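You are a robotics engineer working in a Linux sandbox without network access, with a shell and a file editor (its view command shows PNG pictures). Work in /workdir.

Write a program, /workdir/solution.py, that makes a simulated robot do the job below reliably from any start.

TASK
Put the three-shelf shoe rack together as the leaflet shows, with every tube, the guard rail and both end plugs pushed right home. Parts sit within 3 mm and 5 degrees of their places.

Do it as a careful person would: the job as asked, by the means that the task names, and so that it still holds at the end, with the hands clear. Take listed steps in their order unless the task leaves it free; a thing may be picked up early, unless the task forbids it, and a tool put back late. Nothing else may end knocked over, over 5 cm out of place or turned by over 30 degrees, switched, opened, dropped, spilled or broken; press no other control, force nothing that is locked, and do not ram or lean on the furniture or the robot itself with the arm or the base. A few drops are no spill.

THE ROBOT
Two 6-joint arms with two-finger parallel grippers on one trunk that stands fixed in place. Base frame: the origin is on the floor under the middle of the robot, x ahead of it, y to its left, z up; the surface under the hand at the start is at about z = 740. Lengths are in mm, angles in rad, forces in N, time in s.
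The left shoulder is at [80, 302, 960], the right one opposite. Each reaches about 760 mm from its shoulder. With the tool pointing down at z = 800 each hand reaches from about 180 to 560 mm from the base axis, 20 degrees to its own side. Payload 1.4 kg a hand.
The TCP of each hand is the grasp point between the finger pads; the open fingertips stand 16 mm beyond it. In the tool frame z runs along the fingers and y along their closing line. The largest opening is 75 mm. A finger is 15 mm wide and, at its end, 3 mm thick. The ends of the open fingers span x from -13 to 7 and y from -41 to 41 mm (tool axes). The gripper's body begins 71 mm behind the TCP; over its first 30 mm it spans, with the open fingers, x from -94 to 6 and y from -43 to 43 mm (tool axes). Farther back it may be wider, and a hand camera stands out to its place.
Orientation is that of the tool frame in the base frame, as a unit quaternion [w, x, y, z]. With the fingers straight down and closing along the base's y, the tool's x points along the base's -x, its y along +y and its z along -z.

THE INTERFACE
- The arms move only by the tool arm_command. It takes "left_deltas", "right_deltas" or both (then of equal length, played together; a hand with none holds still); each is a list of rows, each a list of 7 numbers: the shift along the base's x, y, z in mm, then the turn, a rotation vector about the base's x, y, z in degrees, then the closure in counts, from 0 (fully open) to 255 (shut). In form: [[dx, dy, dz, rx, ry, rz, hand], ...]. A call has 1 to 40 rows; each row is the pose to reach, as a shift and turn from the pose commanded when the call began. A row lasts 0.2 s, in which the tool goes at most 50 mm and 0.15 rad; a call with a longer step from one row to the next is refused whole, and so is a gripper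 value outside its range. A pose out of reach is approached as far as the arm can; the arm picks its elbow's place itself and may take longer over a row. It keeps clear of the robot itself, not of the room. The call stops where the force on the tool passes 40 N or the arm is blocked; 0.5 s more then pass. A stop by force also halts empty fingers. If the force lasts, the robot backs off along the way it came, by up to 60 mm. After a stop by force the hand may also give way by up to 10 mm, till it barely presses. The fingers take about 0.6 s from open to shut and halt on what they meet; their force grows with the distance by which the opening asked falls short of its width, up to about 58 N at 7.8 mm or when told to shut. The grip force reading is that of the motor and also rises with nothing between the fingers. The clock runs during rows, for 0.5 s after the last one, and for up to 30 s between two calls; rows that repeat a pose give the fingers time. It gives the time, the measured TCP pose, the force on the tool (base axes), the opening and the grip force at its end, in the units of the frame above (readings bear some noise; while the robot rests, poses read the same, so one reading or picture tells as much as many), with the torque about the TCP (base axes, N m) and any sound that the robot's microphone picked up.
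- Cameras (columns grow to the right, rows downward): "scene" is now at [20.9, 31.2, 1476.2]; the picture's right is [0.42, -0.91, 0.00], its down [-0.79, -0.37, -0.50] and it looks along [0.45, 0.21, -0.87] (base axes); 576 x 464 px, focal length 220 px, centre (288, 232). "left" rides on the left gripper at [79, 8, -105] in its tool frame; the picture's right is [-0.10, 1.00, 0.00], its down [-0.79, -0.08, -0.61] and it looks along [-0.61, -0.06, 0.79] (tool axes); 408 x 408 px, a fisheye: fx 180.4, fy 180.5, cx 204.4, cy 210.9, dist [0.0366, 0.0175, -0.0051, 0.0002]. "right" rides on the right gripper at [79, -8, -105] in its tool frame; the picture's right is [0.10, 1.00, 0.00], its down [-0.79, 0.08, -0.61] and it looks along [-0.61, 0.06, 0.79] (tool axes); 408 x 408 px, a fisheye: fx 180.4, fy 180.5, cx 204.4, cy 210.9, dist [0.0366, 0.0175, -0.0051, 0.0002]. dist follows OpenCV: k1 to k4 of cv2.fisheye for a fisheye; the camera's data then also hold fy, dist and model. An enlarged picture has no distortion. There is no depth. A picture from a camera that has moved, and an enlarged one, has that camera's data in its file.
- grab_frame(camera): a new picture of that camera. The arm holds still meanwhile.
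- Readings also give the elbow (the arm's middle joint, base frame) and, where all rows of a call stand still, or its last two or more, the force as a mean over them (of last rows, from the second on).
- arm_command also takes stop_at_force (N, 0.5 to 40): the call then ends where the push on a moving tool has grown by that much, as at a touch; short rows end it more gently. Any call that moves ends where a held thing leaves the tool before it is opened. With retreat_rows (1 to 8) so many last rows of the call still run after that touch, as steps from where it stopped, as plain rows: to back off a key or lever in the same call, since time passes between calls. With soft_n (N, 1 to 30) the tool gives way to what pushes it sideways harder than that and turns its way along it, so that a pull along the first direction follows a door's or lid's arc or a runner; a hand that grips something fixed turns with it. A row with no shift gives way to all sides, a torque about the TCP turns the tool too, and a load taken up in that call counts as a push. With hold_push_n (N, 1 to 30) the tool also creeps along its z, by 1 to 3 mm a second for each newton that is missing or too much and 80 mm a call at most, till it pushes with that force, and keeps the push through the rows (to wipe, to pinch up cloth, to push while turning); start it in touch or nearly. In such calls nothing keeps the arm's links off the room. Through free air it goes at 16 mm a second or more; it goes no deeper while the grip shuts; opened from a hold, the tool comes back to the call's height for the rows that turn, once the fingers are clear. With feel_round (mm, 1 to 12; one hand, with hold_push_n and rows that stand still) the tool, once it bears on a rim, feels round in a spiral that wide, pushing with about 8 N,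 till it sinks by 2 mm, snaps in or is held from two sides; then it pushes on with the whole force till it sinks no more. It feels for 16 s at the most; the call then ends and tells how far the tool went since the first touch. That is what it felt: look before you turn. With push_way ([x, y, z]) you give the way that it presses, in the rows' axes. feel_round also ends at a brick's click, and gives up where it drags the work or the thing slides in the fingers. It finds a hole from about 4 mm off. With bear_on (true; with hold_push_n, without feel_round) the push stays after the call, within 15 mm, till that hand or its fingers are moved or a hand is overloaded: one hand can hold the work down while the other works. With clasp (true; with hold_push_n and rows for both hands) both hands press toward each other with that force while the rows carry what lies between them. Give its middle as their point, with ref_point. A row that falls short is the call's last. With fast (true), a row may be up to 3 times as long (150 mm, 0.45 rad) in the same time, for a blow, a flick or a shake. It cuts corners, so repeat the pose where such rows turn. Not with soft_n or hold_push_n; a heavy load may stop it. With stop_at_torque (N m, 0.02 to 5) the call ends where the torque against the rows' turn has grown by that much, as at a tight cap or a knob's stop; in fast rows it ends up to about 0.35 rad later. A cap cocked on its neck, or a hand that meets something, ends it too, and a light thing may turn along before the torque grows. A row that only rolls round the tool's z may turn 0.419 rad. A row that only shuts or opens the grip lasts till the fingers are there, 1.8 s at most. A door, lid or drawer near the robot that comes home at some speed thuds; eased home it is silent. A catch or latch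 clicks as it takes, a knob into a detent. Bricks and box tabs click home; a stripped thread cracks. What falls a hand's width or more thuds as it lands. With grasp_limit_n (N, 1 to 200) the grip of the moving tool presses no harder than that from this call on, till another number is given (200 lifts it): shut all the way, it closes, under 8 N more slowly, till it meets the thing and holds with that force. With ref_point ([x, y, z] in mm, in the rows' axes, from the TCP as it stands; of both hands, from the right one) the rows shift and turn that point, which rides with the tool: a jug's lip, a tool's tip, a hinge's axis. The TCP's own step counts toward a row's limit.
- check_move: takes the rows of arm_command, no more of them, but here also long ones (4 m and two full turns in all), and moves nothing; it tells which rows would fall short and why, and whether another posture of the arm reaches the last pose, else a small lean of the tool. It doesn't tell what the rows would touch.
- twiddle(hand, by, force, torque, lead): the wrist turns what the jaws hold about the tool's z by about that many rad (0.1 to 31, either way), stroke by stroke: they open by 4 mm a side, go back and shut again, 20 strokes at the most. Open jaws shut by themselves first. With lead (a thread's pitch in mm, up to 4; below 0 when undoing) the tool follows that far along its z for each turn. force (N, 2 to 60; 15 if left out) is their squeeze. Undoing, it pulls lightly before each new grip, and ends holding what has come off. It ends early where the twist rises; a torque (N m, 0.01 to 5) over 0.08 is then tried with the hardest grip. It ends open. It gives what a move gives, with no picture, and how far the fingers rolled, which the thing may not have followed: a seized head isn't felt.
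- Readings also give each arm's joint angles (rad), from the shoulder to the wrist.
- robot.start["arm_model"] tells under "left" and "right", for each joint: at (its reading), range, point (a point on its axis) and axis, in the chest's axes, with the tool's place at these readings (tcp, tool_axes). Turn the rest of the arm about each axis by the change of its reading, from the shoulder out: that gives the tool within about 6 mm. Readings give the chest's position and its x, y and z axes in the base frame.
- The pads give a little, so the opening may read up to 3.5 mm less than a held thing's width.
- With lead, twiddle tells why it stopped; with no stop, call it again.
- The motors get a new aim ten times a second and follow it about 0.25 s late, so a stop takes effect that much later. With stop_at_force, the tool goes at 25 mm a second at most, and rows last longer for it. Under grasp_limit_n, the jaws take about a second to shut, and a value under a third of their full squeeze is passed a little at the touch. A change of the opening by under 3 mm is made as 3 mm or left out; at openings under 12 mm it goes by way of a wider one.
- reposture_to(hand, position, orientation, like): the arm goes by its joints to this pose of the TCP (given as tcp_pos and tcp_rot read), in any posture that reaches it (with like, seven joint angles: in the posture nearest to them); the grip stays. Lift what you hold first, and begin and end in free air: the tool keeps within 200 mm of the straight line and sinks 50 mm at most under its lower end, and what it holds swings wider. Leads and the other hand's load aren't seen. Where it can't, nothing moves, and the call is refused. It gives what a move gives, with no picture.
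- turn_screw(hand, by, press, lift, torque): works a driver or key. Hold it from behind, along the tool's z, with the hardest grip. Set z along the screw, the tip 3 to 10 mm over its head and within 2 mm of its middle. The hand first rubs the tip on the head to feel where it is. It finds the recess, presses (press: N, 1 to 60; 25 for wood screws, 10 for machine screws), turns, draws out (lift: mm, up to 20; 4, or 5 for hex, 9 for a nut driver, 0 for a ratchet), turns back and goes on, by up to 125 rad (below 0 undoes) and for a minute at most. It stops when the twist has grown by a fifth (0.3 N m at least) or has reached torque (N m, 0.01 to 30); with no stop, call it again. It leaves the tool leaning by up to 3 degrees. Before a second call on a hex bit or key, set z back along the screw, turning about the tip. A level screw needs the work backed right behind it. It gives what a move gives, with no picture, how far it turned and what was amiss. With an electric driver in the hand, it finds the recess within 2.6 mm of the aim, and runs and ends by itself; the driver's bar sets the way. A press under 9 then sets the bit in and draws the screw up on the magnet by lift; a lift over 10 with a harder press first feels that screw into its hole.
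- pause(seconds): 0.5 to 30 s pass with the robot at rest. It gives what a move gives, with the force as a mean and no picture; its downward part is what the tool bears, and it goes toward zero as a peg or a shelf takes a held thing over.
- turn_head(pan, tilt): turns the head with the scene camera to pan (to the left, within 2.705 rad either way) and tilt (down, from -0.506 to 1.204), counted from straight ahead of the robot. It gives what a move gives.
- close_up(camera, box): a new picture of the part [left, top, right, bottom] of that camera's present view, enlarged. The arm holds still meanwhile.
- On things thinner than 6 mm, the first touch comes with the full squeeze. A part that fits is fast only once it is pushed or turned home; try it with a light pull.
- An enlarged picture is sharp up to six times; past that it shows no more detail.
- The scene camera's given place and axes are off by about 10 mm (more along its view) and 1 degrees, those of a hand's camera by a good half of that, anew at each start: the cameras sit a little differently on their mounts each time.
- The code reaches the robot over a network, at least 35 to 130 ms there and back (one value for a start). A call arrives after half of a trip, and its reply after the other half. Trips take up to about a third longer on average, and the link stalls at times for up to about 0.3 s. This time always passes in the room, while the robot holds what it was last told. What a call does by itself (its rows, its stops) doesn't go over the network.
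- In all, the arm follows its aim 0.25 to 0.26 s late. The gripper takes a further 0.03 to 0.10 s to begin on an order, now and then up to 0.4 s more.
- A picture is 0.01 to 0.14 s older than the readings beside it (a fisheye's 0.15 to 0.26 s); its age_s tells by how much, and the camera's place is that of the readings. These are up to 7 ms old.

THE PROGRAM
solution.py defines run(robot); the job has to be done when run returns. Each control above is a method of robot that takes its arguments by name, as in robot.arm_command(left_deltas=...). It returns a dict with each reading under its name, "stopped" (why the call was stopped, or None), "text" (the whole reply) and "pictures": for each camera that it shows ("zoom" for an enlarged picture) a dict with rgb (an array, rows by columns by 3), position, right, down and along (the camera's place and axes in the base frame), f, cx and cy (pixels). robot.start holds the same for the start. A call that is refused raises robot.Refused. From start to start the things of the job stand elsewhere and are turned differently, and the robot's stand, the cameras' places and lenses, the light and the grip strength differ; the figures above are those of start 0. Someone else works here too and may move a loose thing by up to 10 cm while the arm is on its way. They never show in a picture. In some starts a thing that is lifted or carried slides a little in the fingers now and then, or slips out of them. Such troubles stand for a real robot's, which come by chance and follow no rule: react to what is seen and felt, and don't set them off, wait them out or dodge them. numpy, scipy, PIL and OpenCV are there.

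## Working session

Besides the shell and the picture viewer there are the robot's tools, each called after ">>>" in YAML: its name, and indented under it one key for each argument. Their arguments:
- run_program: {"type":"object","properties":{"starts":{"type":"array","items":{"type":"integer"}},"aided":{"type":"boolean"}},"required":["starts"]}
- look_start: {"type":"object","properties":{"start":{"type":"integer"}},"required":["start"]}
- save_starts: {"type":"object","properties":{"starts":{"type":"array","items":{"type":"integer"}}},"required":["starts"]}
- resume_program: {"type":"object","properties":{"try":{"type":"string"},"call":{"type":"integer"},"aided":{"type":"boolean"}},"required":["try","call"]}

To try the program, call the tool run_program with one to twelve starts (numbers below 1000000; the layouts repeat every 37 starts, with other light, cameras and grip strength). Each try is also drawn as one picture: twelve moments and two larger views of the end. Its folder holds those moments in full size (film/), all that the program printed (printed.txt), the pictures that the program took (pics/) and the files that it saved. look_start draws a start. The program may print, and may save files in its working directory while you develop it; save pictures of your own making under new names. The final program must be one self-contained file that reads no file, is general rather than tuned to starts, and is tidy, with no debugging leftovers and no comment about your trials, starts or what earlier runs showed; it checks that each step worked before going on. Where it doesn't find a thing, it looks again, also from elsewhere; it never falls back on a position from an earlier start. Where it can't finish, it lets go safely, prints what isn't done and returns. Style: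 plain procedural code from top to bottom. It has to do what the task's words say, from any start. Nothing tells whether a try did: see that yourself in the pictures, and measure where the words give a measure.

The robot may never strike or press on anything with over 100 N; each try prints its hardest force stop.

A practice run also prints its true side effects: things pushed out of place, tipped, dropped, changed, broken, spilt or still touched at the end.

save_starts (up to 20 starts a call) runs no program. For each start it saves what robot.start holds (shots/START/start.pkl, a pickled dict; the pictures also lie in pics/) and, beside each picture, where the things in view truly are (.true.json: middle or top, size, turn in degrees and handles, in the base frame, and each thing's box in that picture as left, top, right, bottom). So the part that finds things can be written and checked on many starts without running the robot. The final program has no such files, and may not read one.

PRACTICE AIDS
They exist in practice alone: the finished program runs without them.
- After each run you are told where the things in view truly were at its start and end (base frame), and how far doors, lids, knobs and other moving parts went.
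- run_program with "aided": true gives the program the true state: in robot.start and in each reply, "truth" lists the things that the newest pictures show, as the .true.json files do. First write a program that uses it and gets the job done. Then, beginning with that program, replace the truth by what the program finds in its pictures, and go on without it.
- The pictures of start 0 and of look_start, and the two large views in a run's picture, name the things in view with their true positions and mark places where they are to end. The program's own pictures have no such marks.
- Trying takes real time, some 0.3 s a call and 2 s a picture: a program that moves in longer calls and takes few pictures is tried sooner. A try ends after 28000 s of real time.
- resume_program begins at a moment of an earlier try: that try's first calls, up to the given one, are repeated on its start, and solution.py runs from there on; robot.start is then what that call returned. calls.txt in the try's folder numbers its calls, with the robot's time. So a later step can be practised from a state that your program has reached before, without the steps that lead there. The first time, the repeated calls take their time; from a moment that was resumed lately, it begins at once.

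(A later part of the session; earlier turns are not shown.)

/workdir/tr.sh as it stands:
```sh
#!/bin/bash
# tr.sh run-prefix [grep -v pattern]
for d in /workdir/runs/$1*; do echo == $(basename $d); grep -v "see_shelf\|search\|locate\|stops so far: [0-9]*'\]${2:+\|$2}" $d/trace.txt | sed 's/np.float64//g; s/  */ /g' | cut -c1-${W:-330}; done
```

>>> resume_program:
  try: "024_start7"
  call: 174
  aided: true

```text
start 7: the program ran to its end; ended at 270 s after 4 calls; force stops 0; side effects: none; picture: runs/025_start7/film.png
truly, at the start (base frame, mm): printed rack shelf middle [645.0, 340.0, 759.0], turned -90.0 degrees; printed rack shelf middle [550.0, 750.0, 759.0], turned 0.0 degrees; printed rack shelf middle [550.0, -70.0, 759.0], turned 0.0 degrees; upright rack tube middle [409.0, 294.0, 833.0], turned -90.0 degrees; upright rack tube middle [409.0, 243.0, 833.0], turned -90.0 degrees; upright rack tube middle [409.0, 191.0, 833.0], turned -90.0 degrees; upright rack tube middle [409.0, 138.0, 833.0], turned -90.0 degrees; upright rack tube middle [465.0, 294.0, 833.0], turned -90.0 degrees; upright rack tube middle [465.0, 242.0, 833.0], turned -90.0 degrees; upright rack tube middle [465.0, 191.0, 833.0], turned -90.0 degrees; upright rack tube middle [465.0, 138.0, 833.0], turned -90.0 degrees; stiff rack panel middle [359.0, 465.0, 812.0], turned -90.0 degrees; stiff rack panel middle [396.0, 465.0, 812.0], turned -90.0 degrees; stiff rack panel middle [433.0, 465.0, 812.0], turned -90.0 degrees; stiff rack panel middle [470.0, 465.0, 812.0], turned -90.0 degrees; rack end plug middle [359.0, 260.0, 766.0], turned -90.0 degrees
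truly, at the end (base frame, mm): printed rack shelf middle [627.0, 303.0, 759.0], turned -90.0 degrees; printed rack shelf middle [550.0, 750.0, 759.0], turned 0.0 degrees; printed rack shelf middle [550.0, -70.0, 759.0], turned 0.0 degrees; upright rack tube middle [742.0, 93.0, 842.0], turned -117.0 degrees; upright rack tube middle [739.0, 515.0, 842.0], turned -75.0 degrees; upright rack tube middle [514.0, 91.0, 842.0], turned -97.0 degrees; upright rack tube middle [511.0, 514.0, 842.0], turned 15.0 degrees; upright rack tube middle [465.0, 294.0, 833.0], turned -90.0 degrees; upright rack tube middle [465.0, 242.0, 833.0], turned -90.0 degrees; upright rack tube middle [465.0, 191.0, 833.0], turned -90.0 degrees; upright rack tube middle [465.0, 138.0, 833.0], turned -90.0 degrees; stiff rack panel middle [359.0, 465.0, 812.0], turned -90.0 degrees; stiff rack panel middle [396.0, 465.0, 812.0], turned -90.0 degrees; stiff rack panel middle [433.0, 465.0, 812.0], turned -90.0 degrees; stiff rack panel middle [470.0, 465.0, 812.0], turned -90.0 degrees; rack end plug middle [359.0, 180.0, 766.0], turned -90.0 degrees
^^^^^^^^^^^^^^^^^^^^^^^^^^^
  File "solution.py", line 1003, in unhidden
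    free = distances(along.reshape(-1, 3))[[name not in skip and name != 'board' for name in S['boxes']]].min(0) > 1
           ~~~~~~~~~~~~~~~~~~~~~~~~~~~~~~~~~~~~~~~~~~~~~~~~~~~~~~~~~~~~~~~~~~~~~~~~~~~~~~~~~~~~~~~~~~~~~~~~~~^^^
    return umr_minimum(a, axis, None, out, keepdims, initial, where)
ValueError: zero-size array to reduction operation minimum which has no identity
```

```bash
cd /workdir; ./tr.sh 025
```

```text
== 025_start7
[176 0s] post scene mouth 1.00 s0 turn [0. 0. 0.] moved [ 0.34 -0.86 0. ] sd [0.4 0.3 0. ]
[177 0s] post scene mouth 1.00 s0 turn [0. 0. 0.] moved [ 0.21 -0.4 0. ] sd [0.5 0.3 0. ]
[177 0s] plan panel 1 55.00 0.89
[178 0s] Traceback (most recent call last):
 File "solution.py", line 1692, in run
 try: main(robot)
 ~~~~^^^^^^^
 File "solution.py", line 1725, in main
 place_panels(0); check('panels0')
 ~~~~~~~~~~~~^^^
 File "solution.py", line 1643, in place_panels
 if place_panel(level, end):
 ~~~~~~~~~~~^^^^^^^^^^^^
 File "solution.py", line 1618, in place_panel
 T = see_standing_panel(n)
 File "solution.py", line 1547, in see_standing_panel
 see_sides(belief, picture, NEAR_SLEEVE - 12 * UP, NEAR_SLEEVE - 100 * UP, SLEEVE_RADIUS, list(S['boxes']))
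 ~~~~~~~~~^^^^^^^^^^^^^^^^^^^^^^^^^^^^^^^^^^^^^^^^^^^^^^^^^^^^^^^^^^^^^^^^^^^^^^^^^^^^^^^^^^^^^^^^^^^^^^^^^
 File "solution.py", line 1012, in see_sides
 points = points[unhidden(picture, put(belief['T'], points), skip)] if picture else points[:0]
 ~~~~~~~~^^^^^^^^^^^^^^^^^^^^^^^^^^^^^^^^^^^^^^^^^
 File "solution.py", line 1003, in unhidden
 free = distances(along.reshape(-1, 3))[[name not in skip and name != 'board' for name in S['boxes']]].min(0) > 1
 ~~~~~~~~~~~~~~~~~~~~~~~~~~~~~~~~~~~~~~~~~~~~~~~~~~~~~~~~~~~~~~~~~~~~~~~~~~~~~~~~~~~~~~~~~~~~~~~~~~^^^
 return umr_minimum(a, axis, None, out, keepdims, initial, where)
ValueError: zero-size array to reduction operation minimum which has no identity
```

```bash
cd /workdir; ls; wc -l src/*.py; cat build.py; cat e14.py; cat tr.sh
```

```text
build.py
cal1.py
cal2.py
cal3.py
cal4.py
cal5.py
cal6.py
e1.py
e10.py
e11.py
e12.py
e13.py
e14.py
e2.py
e3.py
e4.py
e5.py
e6.py
e7.py
e8.py
e9.py
kin.py
lib0.py
mont.py
o2.py
off.py
pics
runs
shots
solution.py
src
start0
tmp
tr.sh
vis.py
  243 src/core.py
   78 src/dev.py
  270 src/move.py
  258 src/parts.py
  277 src/see.py
  120 src/shelves.py
  476 src/steps.py
 1722 total
import sys,os
parts=['core','move','see','shelves','parts','steps']
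txt=''.join(open(f'/workdir/src/{p}.py').read() for p in parts if os.path.exists(f'/workdir/src/{p}.py'))
txt=txt.replace('def run(robot)','def job(robot)')+open('/workdir/src/dev.py').read()
txt+=open(sys.argv[1]).read() if len(sys.argv)>1 else '\ndef main(robot): job(robot)\n'
open('/workdir/solution.py','w').write(txt)
compile(txt,'solution.py','exec')
def main(robot):
    restore(robot, '/workdir/runs/024_start7/tubes0.pkl')
    place_panels(0); check('panels0')
#!/bin/bash
# tr.sh run-prefix [grep -v pattern]
for d in /workdir/runs/$1*; do echo == $(basename $d); grep -v "see_shelf\|search\|locate\|stops so far: [0-9]*'\]${2:+\|$2}" $d/trace.txt | sed 's/np.float64//g; s/  */ /g' | cut -c1-${W:-330}; done
```

```bash
cd /workdir; cat src/core.py src/move.py
```

```text
import itertools

import cv2
import numpy as np
from scipy.optimize import least_squares
from scipy.spatial.transform import Rotation

# Lengths are in mm. Poses are 4x4 matrices in the table frame, which is the
# base frame as the scene camera sees it, levelled on the shelves.
JOINTS = [0, 1, 3, 4, 5, 6]
UP = np.array([0.0, 0.0, 1.0])
FULL_OPEN = 75.0

S = {}


class Failed(Exception):
    """A step cannot be finished."""


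# ---------------------------------------------------------------- geometry

def turn(v):
    return cv2.Rodrigues(np.array(v, float))[0]


def turn_vector(R):
    return Rotation.from_matrix(R).as_rotvec()


def rigid(R=np.eye(3), p=(0, 0, 0)):
    T = np.eye(4)
    T[:3, :3], T[:3, 3] = R, p
    return T


def shift(x=0.0, y=0.0, z=0.0):
    return rigid(p=(x, y, z))


def flat(x, y, z, yaw):
    return rigid(turn([0, 0, yaw]), (x, y, z))


def inv(T):
    return rigid(T[:3, :3].T, -T[:3, :3].T @ T[:3, 3])


def put(T, P):
    return np.asarray(P, float) @ T[:3, :3].T + T[:3, 3]


def nudge(x):
    return rigid(turn(x[3:6]), x[:3])


def twist(T):
    return np.r_[T[:3, 3], turn_vector(T[:3, :3])]


def about(point, v):
    R = turn(v)
    return rigid(R, point - R @ point)


def unit(v):
    return np.asarray(v, float) / np.linalg.norm(v)


def yaw_of(T):
    return np.arctan2(T[1, 0], T[0, 0])


def tool(p, yaw, pitch, roll=0.0):
    """Tool pose with the fingers heading `yaw`, dipping by `pitch` (degrees)."""
    a, b = np.radians([yaw, pitch])
    z = np.array([np.cos(b) * np.cos(a), np.cos(b) * np.sin(a), -np.sin(b)])
    y = np.array([-np.sin(a), np.cos(a), 0.0])
    return rigid(np.c_[np.cross(y, z), y, z] @ turn([0, 0, np.radians(roll)]), p)


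def blend(A, B, s):
    R = turn(s * turn_vector(B[:3, :3] @ A[:3, :3].T)) @ A[:3, :3]
    return rigid(R, A[:3, 3] + s * (B[:3, 3] - A[:3, 3]))


def gap_between(A, B):
    return np.r_[B[:3, 3] - A[:3, 3], turn_vector(B[:3, :3] @ A[:3, :3].T)]


# ---------------------------------------------------------------- the arms
# Each arm carries an error model that is learned from its camera's pictures:
# joint offsets, sag, play, a passing joint error, its foot and its camera mount.

OFFSET, SAG, PLAY, PASSING, FOOT, MOUNT = (slice(6 * k, 6 * k + 6) for k in range(6))
STIFFNESS = np.array([80.0, 80.0, 80.0, 10.0, 10.0, 10.0])
PASSING_SIZE = np.radians([0.05, 0.06, 0.08, 0.12, 0.12, 0.12])


def start_arm(hand):
    model = S['robot'].start['arm_model'][hand]
    size = np.r_[np.radians([1, 1, 1.5, 2, 2, 2, 0, 0.04, 0.08, 0.4, 0.4, 0.4, 0.08, 0, 0, 0, 0.06, 0.03]),
                 PASSING_SIZE, 12, 12, 6, np.radians([0.5, 0.5, 1]), 6, 6, 6, np.radians([0.5, 0.5, 0.5])]
    arm = dict(axis=np.array([unit(model['axis'][k]) for k in JOINTS]),
               point=np.array(model['point'])[JOINTS] + S['robot'].start['chest position'],
               at=np.array(model['at'])[JOINTS], range=np.array(model['range'])[JOINTS],
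               tcp=rigid(Rotation.from_matrix(np.array(model['tool_axes']).T).as_matrix(),
                         np.add(model['tcp'], S['robot'].start['chest position'])),
               x=np.zeros(36), cov=np.diag(size ** 2), way=np.zeros(6), closure=0, q=None, held=None)
    arm['x'][PLAY] = np.radians([-0.07, 0, 0, 0, -0.05, -0.02])
    arm['lengths'] = arm_lengths(arm)
    S[hand] = arm
    read_arm(hand, S['robot'].start)
    arm['command'] = chain(hand, arm['q'])[0]
    arm['mount'] = inv(arm['command']) @ camera_pose(S['robot'].start['pictures'][hand])


def arm_lengths(arm):
    foot, shoulder, elbow, wrist, yaw_point, roll_point = arm['point']
    upper, fore = elbow - shoulder, wrist - elbow
    bend = arm['at'][2] - np.arccos(unit(upper) @ unit(fore))
    link = np.linalg.norm(np.cross(yaw_point - wrist, arm['axis'][4]))
    centre = put(inv(arm['tcp']), yaw_point + arm['axis'][4] * ((roll_point - yaw_point) @ arm['axis'][4]))
    sense = np.sign(arm['axis'][4] @ np.cross(arm['axis'][3], arm['tcp'][:3, 2]))
    return (np.linalg.norm(upper), np.linalg.norm(fore), link, -centre[2], -centre[0],
            np.linalg.norm((shoulder - foot)[:2]), bend, sense)


def chain(hand, q):
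    """Nominal tool pose, and every joint's axis and a point on it."""
    arm, T, axes, points = S[hand], np.eye(4), [], []
    for axis, point, angle in zip(arm['axis'], arm['point'], q - arm['at']):
        axes.append(T[:3, :3] @ axis)
        points.append(put(T, point))
        T = T @ about(point, axis * angle)
    return T @ arm['tcp'], np.array(axes), np.array(points)


def jacobian(T, axes, points):
    return np.c_[np.cross(axes, T[:3, 3] - points), axes].T


def own_weight(T, axes, points):
    """Rough torque of gravity on every joint (N m)."""
    centres = np.vstack([points[0], (points[1:4] + points[2:5]) / 2, points[5], put(T, [-40, 0, -90])])
    weights = 9.8e-3 * np.array([0, 1.4, 1.0, 0.45, 0.4, 0.6])
    return np.array([axes[j] @ np.cross(weights[j:] @ (centres[j:] - points[j]), -UP) for j in range(6)])


def true_chain(hand, q):
    arm = S[hand]
    x = arm['x']
    load = own_weight(*chain(hand, q)) - [0, 7, 5.5, 1, 0, 0]
    T, axes, points = chain(hand, q + x[OFFSET] + x[SAG] * load + x[PLAY] * arm['way'] + x[PASSING])
    foot = shift(*x[FOOT][:3]) @ about(arm['point'][0], x[FOOT][3:])
    return foot @ T, axes @ foot[:3, :3].T, put(foot, points), load


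def read_arm(hand, reply):
    arm = S[hand]
    q = np.array(reply[hand + '_joint angles'])[JOINTS]
    T, axes, points = chain(hand, q)
    J = jacobian(T, axes, points)[:3]
    q = q + J.T @ np.linalg.solve(J @ J.T + 400 ** 2 * np.eye(3), reply[hand + '_tcp_pos'] - T[:3, 3])
    if arm['q'] is not None:
        step = q - arm['q']
        step *= np.abs(step) > 0.0008
        arm['way'] = np.clip(arm['way'] + step / 0.0015, -1, 1)
        keep = np.ones(36)
        keep[PASSING] = np.exp(-np.abs(step).max() / 0.25)
        arm['x'] *= keep
        arm['cov'] *= np.outer(keep, keep)
        arm['cov'][PASSING, PASSING] += np.diag((1 - keep[PASSING] ** 2 + 0.01) * PASSING_SIZE ** 2)
    arm.update(q=q, gap=reply[hand + '_finger_gap'], force=np.array(reply[hand + '_contact_force']))


def where(hand):
    """Best guess of the tool's true pose."""
    return true_chain(hand, S[hand]['q'])[0]


def camera_of(hand):
    return where(hand) @ S[hand]['mount'] @ nudge(S[hand]['x'][MOUNT])


def camera_slopes(hand):
    """How the camera's pose, in its own axes, follows the arm's error model."""
    arm, C = S[hand], camera_of(hand)
    _, axes, points, load = true_chain(hand, arm['q'])
    own = np.kron(np.eye(2), C[:3, :3].T)
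    J = own @ jacobian(C, axes, points)
    foot = own @ np.c_[np.eye(6)[:, :3], jacobian(C, np.eye(3), arm['point'][[0, 0, 0]])]
    return np.c_[J, J * load, J * arm['way'], J, foot, np.eye(6)]


def learn_arm(hand, seen, spread):
    """Kalman update of the error model from a camera pose that was measured."""
    arm, H = S[hand], camera_slopes(hand)
    K = arm['cov'] @ H.T @ np.linalg.inv(H @ arm['cov'] @ H.T + spread)
    arm['x'] = arm['x'] + K @ twist(inv(camera_of(hand)) @ seen)
    arm['cov'] = arm['cov'] - K @ H @ arm['cov']
    arm['cov'] = (arm['cov'] + arm['cov'].T) / 2


def bearing(hand, p):
    """Direction of a point from the arm's foot (degrees)."""
    d = np.asarray(p)[:2] - S[hand]['point'][0][:2]
    return np.degrees(np.arctan2(d[1], d[0]))


def posture(hand, T):
    """Joint readings for a nominal tool pose, and how far they are from their limits (rad)."""
    arm = S[hand]
    upper, fore, link, hand_length, aside, shoulder_out, bend, sense = arm['lengths']
    wrist = put(T, [-aside, 0, -hand_length])
    heading = np.radians(bearing(hand, wrist))
    out, across = np.array([np.cos(heading), np.sin(heading), 0]), np.array([-np.sin(heading), np.cos(heading), 0])
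    z = T[:3, 2]
    dip = np.arctan2(-z[2], z @ out) + np.pi / 2
    reach = np.array([np.linalg.norm((wrist - arm['point'][0])[:2]) - shoulder_out, wrist[2] - arm['point'][1][2]])
    reach -= link * np.array([np.sin(dip), np.cos(dip)])
    cosine = (reach @ reach - upper ** 2 - fore ** 2) / (2 * upper * fore)
    elbow = np.arccos(np.clip(cosine, -1, 1))
    shoulder = np.arctan2(*reach) - np.arctan2(fore * np.sin(elbow), upper + fore * np.cos(elbow))
    q = np.array([heading * arm['axis'][0][2], shoulder, elbow + bend, dip - shoulder - elbow - bend,
                  np.arccos(sense * z @ across), np.arctan2(sense * across @ T[:3, 0], across @ T[:3, 1])])
    return q, min((q - arm['range'][:, 0]).min(), (arm['range'][:, 1] - q).min(), 1.3 * (0.97 - cosine))


def joints_for(hand, target, rounds=4):
    """Joint readings that bring the true tool to `target`, and their margin."""
    T = target
    for _ in range(rounds):
        q, margin = posture(hand, T)
        T = chain(hand, q)[0] @ inv(true_chain(hand, q)[0]) @ target
    return q, margin


def reach(hand, target):
    q, margin = joints_for(hand, target)
    if margin < -0.03:
        raise Failed(f'the {hand} hand cannot reach {np.round(target[:3, 3])}')
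    return q


# ---------------------------------------------------------------- moving
# The joints are soft, so every row leads the wanted posture by what friction
# and the held weight will take away again.

FRICTION = np.array([2.0, 0.0, 2.5, 2.5, 4.0, 4.0]) / 1000


def call(name, **arguments):
    try:
        reply = getattr(S['robot'], name)(**arguments)
    except S['robot'].Refused as refusal:
        raise Failed(f'{name} was refused: {refusal}')
    record(name, arguments, reply)  # DEV
    if 'left_tcp_pos' in reply:
        for hand in ('left', 'right'):
            read_arm(hand, reply)
    return reply


def play(hand, poses, **options):
    """Send the arm through poses, given as it reads them. Says whether it got through."""
    arm = S[hand]
    for first in range(0, len(poses), 40):
        part = poses[first:first + 40]
        steps = [gap_between(arm['command'], T) for T in part]
        rows = [[*map(float, s[:3]), *map(float, np.degrees(s[3:])), arm['closure']] for s in steps]
        reply = call('arm_command', **{hand + '_deltas': rows}, **options)
        arm['command'] = part[-1]
        if reply['stopped'] or 'out of reach' in reply['text']:
            arm['command'] = chain(hand, arm['q'])[0]
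            return False
    return True


def give(hand, q, force, point):
    """How far the joints yield to the reaction of a force (N) that acts at a point of the tool."""
    T, axes, points = chain(hand, q)
    return jacobian(T @ shift(*point), axes, points)[:3].T @ force / 1000 / STIFFNESS


def drag(hand, q):
    """Each joint's lag from friction, and its sag under what the hand holds."""
    held = S[hand]['held']
    friction = FRICTION + [0, 0.65e-3 * abs(own_weight(*chain(hand, q))[1]) + 1e-3 * 0.1, 0, 0, 0, 0]
    return friction, give(hand, q, held['weight'] * UP, held['centre']) if held else 0 * q


def follow(hand, path, touch=False, rest=1):
    """Take the joints along a list of postures. With `touch`, the way may end against something."""
    arm, last = S[hand], S[hand]['q']
    friction, sag = drag(hand, last)
    lead = posture(hand, arm['command'])[0] - last - sag
    way = np.clip(lead / friction, -1, 1)
    strain = lead - way * friction
    rows = []
    for k, q in enumerate(path):
        friction, sag = drag(hand, q)
        way, last = np.clip(way + (q - last) / 0.0006, -1, 1), q
        rows.append(q + friction * way + sag + strain * max(0, 1 - (k + 1) / min(len(path), 4)))
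    through = play(hand, [chain(hand, q)[0] for q in rows + rows[-1:] * rest])
    if through and not touch:
        arm['command'] = chain(hand, arm['q'] + rows[-1] - last)[0]
    miss = gap_between(chain(hand, last)[0], chain(hand, arm['q'])[0])  # DEV
    DEV['log'][-1]['miss'] = miss  # DEV
    if np.linalg.norm(miss[:3]) > 4 and not touch: note('  missed by', hand, miss[:3], np.degrees(miss[3:]))  # DEV
    return through


def paced(hand, path, pace):
    """Postures along path(0..1), eased at both ends, with the tool going at most `pace` mm a row."""
    s = np.linspace(0, 1, 25)
    poses = [chain(hand, path(v))[0] for v in s]
    steps = np.array([gap_between(A, B) for A, B in zip(poses, poses[1:])])
    cost = np.maximum(np.linalg.norm(steps[:, :3], axis=1), 320 * np.linalg.norm(steps[:, 3:], axis=1)) / pace
    done = np.r_[0, np.cumsum(cost + 1e-9)]
    count = int(np.ceil(done[-1]))
    share = np.cumsum(np.convolve(np.ones(count), np.ones(min(count, 3))))
    return [path(v) for v in np.interp(share / share[-1] * done[-1], done, s)]


def line(hand, target, pace=25.0, touch=False, rest=1):
    """Straight move of the true tool to `target`."""
    first, last = chain(hand, S[hand]['q'])[0], chain(hand, reach(hand, target))[0]
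    return follow(hand, paced(hand, lambda s: posture(hand, blend(first, last, s))[0], pace), touch, rest)


def swing(hand, postures, pace=35.0):
    """Move by the joints through some postures."""
    corners = [S[hand]['q'], *postures]
    path = sum((paced(hand, lambda s: a + s * (b - a), pace) for a, b in zip(corners, corners[1:])), [])
    if not follow(hand, path):
        raise Failed(f'the {hand} arm was stopped on its way')


def settle(hand, target, point=(0, 0, 0), within=(0.8, 2.0), tries=4, pace=12.0):
    """Work against friction till `point` of the tool is where `target` has it."""
    for _ in range(tries):
        now = where(hand)
        error = put(target, point) - put(now, point)
        upright = np.linalg.norm(gap_between(now, target)[3:]) < 0.012
        if np.linalg.norm(error[:2]) < within[0] and abs(error[2]) < within[1] and upright:
            break
        line(hand, shift(*(0.85 * error)) @ now if upright else blend(now, target, 0.9), min(pace, 0.5 + np.linalg.norm(error) / 2))
    return put(target, point) - put(where(hand), point)


def press(hand, force, point=(0, 0, 0), hold=3):
    """One push with so many newtons from where the tool stands, eased off again within the call."""
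    q = S[hand]['q']
    first, rest = posture(hand, S[hand]['command'])[0], q + drag(hand, q)[1]
    last = rest + give(hand, q, force, point)
    rise = paced(hand, lambda s: first + s * (last - first), 25.0)
    fall = paced(hand, lambda s: last + s * (rest - last), 30.0)
    return play(hand, [chain(hand, p)[0] for p in rise + rise[-1:] * hold + fall + fall[-1:] * 2])


def fingers(hand, opening, rows=3):
    S[hand]['closure'] = int(round(255 * (1 - opening / FULL_OPEN)))
    play(hand, [S[hand]['command']] * rows)
    return S[hand]['gap']


# ---------------------------------------------------------------- keeping clear
# Things are boxes in S['boxes']; the arm, and what it holds, is a set of balls.

FINGER_BALLS = np.array([[-3, 1, 8, 8], [-7, 2, -10, 10], [-14, 4, -30, 14], [-14, 12, -55, 18], [-50, 12, -58, 18]])
BODY_BALLS = np.array([[-22, 16, -92, 30], [-22, -16, -92, 30], [-66, 16, -92, 30], [-66, -16, -92, 30],
                       [-44, 0, -140, 38], [-44, 0, -190, 45]])
CAMERA_BALLS = np.array([[84, 8, -112, 18], [58, 8, -126, 10], [35, 8, -135, 10], [12, 8, -143, 10]])


def box(name, T, half):
    S['boxes'][name] = inv(T), np.array(half, float)


def block(name, low, high):
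    box(name, shift(*np.add(low, high) / 2), np.subtract(high, low) / 2)


def balls(hand, q, gap, held):
    T, _, points, _ = true_chain(hand, q)
    finger = FINGER_BALLS + [0, gap / 2, 0, 0]
    own = np.vstack([BODY_BALLS, CAMERA_BALLS * [1, 1 if hand == 'left' else -1, 1, 1], finger, finger * [1, -1, 1, 1]]
                    + ([held['balls']] if held else []))
    links = np.vstack([np.linspace(points[2], points[3], 6), points[4]])
    return np.vstack([links, put(T, own[:, :3])]), np.r_[np.full(len(links), 45.0), own[:, 3]]


def distances(points):
    """Distance of every point (columns) from every box (rows); negative inside."""
    frames, halves = map(np.array, zip(*S['boxes'].values()))
    out = np.abs(points @ frames[:, :3, :3].transpose(0, 2, 1) + frames[:, None, :3, 3]) - halves[:, None]
    return np.linalg.norm(np.maximum(out, 0), axis=2) + np.minimum(out.max(2), 0)


def clearance(hand, q, gap, held=None, skip=()):
    """Least distance between the arm and the things round it. Fingers and load may touch those in `skip`."""
    centres, radii = balls(hand, q, gap, held)
    apart = distances(centres) - radii
    apart[[name in skip for name in S['boxes']], 7 + len(BODY_BALLS) + len(CAMERA_BALLS):] = np.inf
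    S['nearest'] = list(S['boxes'])[apart.min(1).argmin()], apart.min(0).argmin()  # DEV
    return apart.min()


def detours(hand, q):
    """The posture itself, and postures above it and nearer to the arm's foot."""
    T = chain(hand, q)[0]
    inward = unit((S[hand]['point'][0] - T[:3, 3]) * [1, 1, 0])
    found = [posture(hand, shift(*(rise * UP + back * inward)) @ T) for rise in (0, 40, 90, 160, 240, 320) for back in (0, 70, 150, 240, -90)]
    return [q] + [p for p, margin in found[1:] if margin > 0.02]


def route(hand, goal, room=22.0):
    """Shortest way to a posture, by at most two detours, that keeps `room` clear; else the roomiest."""
    arm = S[hand]
    starts, ends = detours(hand, arm['q']), detours(hand, goal)
    nodes, known = starts + ends, {}
    at_ends = [clearance(hand, q, arm['gap'], arm['held']) for q in (arm['q'], goal)]

    def length(a, b):
        return np.linalg.norm((nodes[a] - nodes[b]) * [500, 500, 400, 200, 200, 100])

    def shortfall(a, b):
        if (a, b) not in known:
            worst = 0.0
            for s in np.linspace(0, 1, int(length(a, b) / 22) + 3):
                q = nodes[a] + s * (nodes[b] - nodes[a])
                need = min(room, *[c - 1 + 0.12 * np.linalg.norm((q - end) * 400) for c, end in zip(at_ends, (arm['q'], goal))])
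                worst = max(worst, need - clearance(hand, q, arm['gap'], arm['held']))
                if worst > room:
                    break
            known[a, b] = worst
        return known[a, b]

    last = len(starts)
    ways = [[*dict.fromkeys([0, a, last + b, last])] for a in range(len(starts)) for b in range(len(ends))]
    best, least = None, room
    for way in sorted(ways, key=lambda way: sum(length(a, b) + 60 for a, b in zip(way, way[1:]))):
        legs = [*zip(way, way[1:])]
        if all(shortfall(*leg) < least - 1 for leg in legs[:1] + legs[:0:-1]):
            best, least = way, max(shortfall(*leg) for leg in legs)
            if least <= 1:
                break
    if best is None or least > room - 5:
        raise Failed(f'the {hand} arm finds no free way')
    if least > 1: note('  tight route', least, at_ends)  # DEV
    return [nodes[k] for k in best[1:]]


def travel(hand, target, pace=35.0):
    swing(hand, route(hand, reach(hand, target)), pace)


def ease(hand, poses, gap, held=None, skip=(), least=-9.0):
    """1 if the poses lie well within reach and clear of things, 0 if one is at a limit or touches."""
    worst = 1.0
    for T in poses:
        q, margin = joints_for(hand, T, 2)
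        worst = min(worst, margin / 0.12)
        if worst > least:
            worst = min(worst, clearance(hand, q, gap, held, skip) / 18)
        if worst <= least:
            break
    return worst


def easiest(options, rate, least=-9.0):
    """The option with the best rate(option, least) less its cost, and that worth. Options are (cost, option)."""
    best = None
    for cost, option in sorted(options, key=lambda o: o[0]):
        if 1 - cost <= least:
            break
        worth = rate(option, least + cost) - cost
        if worth > least:
            best, least = option, worth
    return best, least


def load(pose, weight, centre, balls):
    """What the hand holds: the part's pose in the tool frame, its weight and its balls."""
    return dict(pose=pose, weight=weight, centre=put(pose, centre), balls=np.c_[put(pose, balls[:, :3]), balls[:, 3]],
                own=(weight, centre, balls))


def held_at(hand):
    return where(hand) @ S[hand]['held']['pose']


def seen_held(hand, T):
    """Note where the held part was seen."""
    S[hand]['held'] = load(inv(where(hand)) @ T, *S[hand]['held']['own'])


def tool_for(hand, T):
    """Tool pose that puts the held part at T."""
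    return T @ inv(S[hand]['held']['pose'])


def in_sight(hand, G, point, skip=()):
    """1 if the hand's camera has a good view of a point with the tool at G, 0 if it barely shows."""
    C = G @ S[hand]['mount'] @ nudge(S[hand]['x'][MOUNT])
    aside = np.degrees(np.arccos(unit(put(inv(C), point))[2]))
    apart = distances(np.linspace(C[:3, 3], point, 30)[2:-4])[[name not in skip for name in S['boxes']]]
    return min(1, (62 - aside) / 5, (apart.min() - 3) / 8)


def back_off(hand, by=45.0, pace=15.0):
    line(hand, where(hand) @ shift(z=-by), pace)
```

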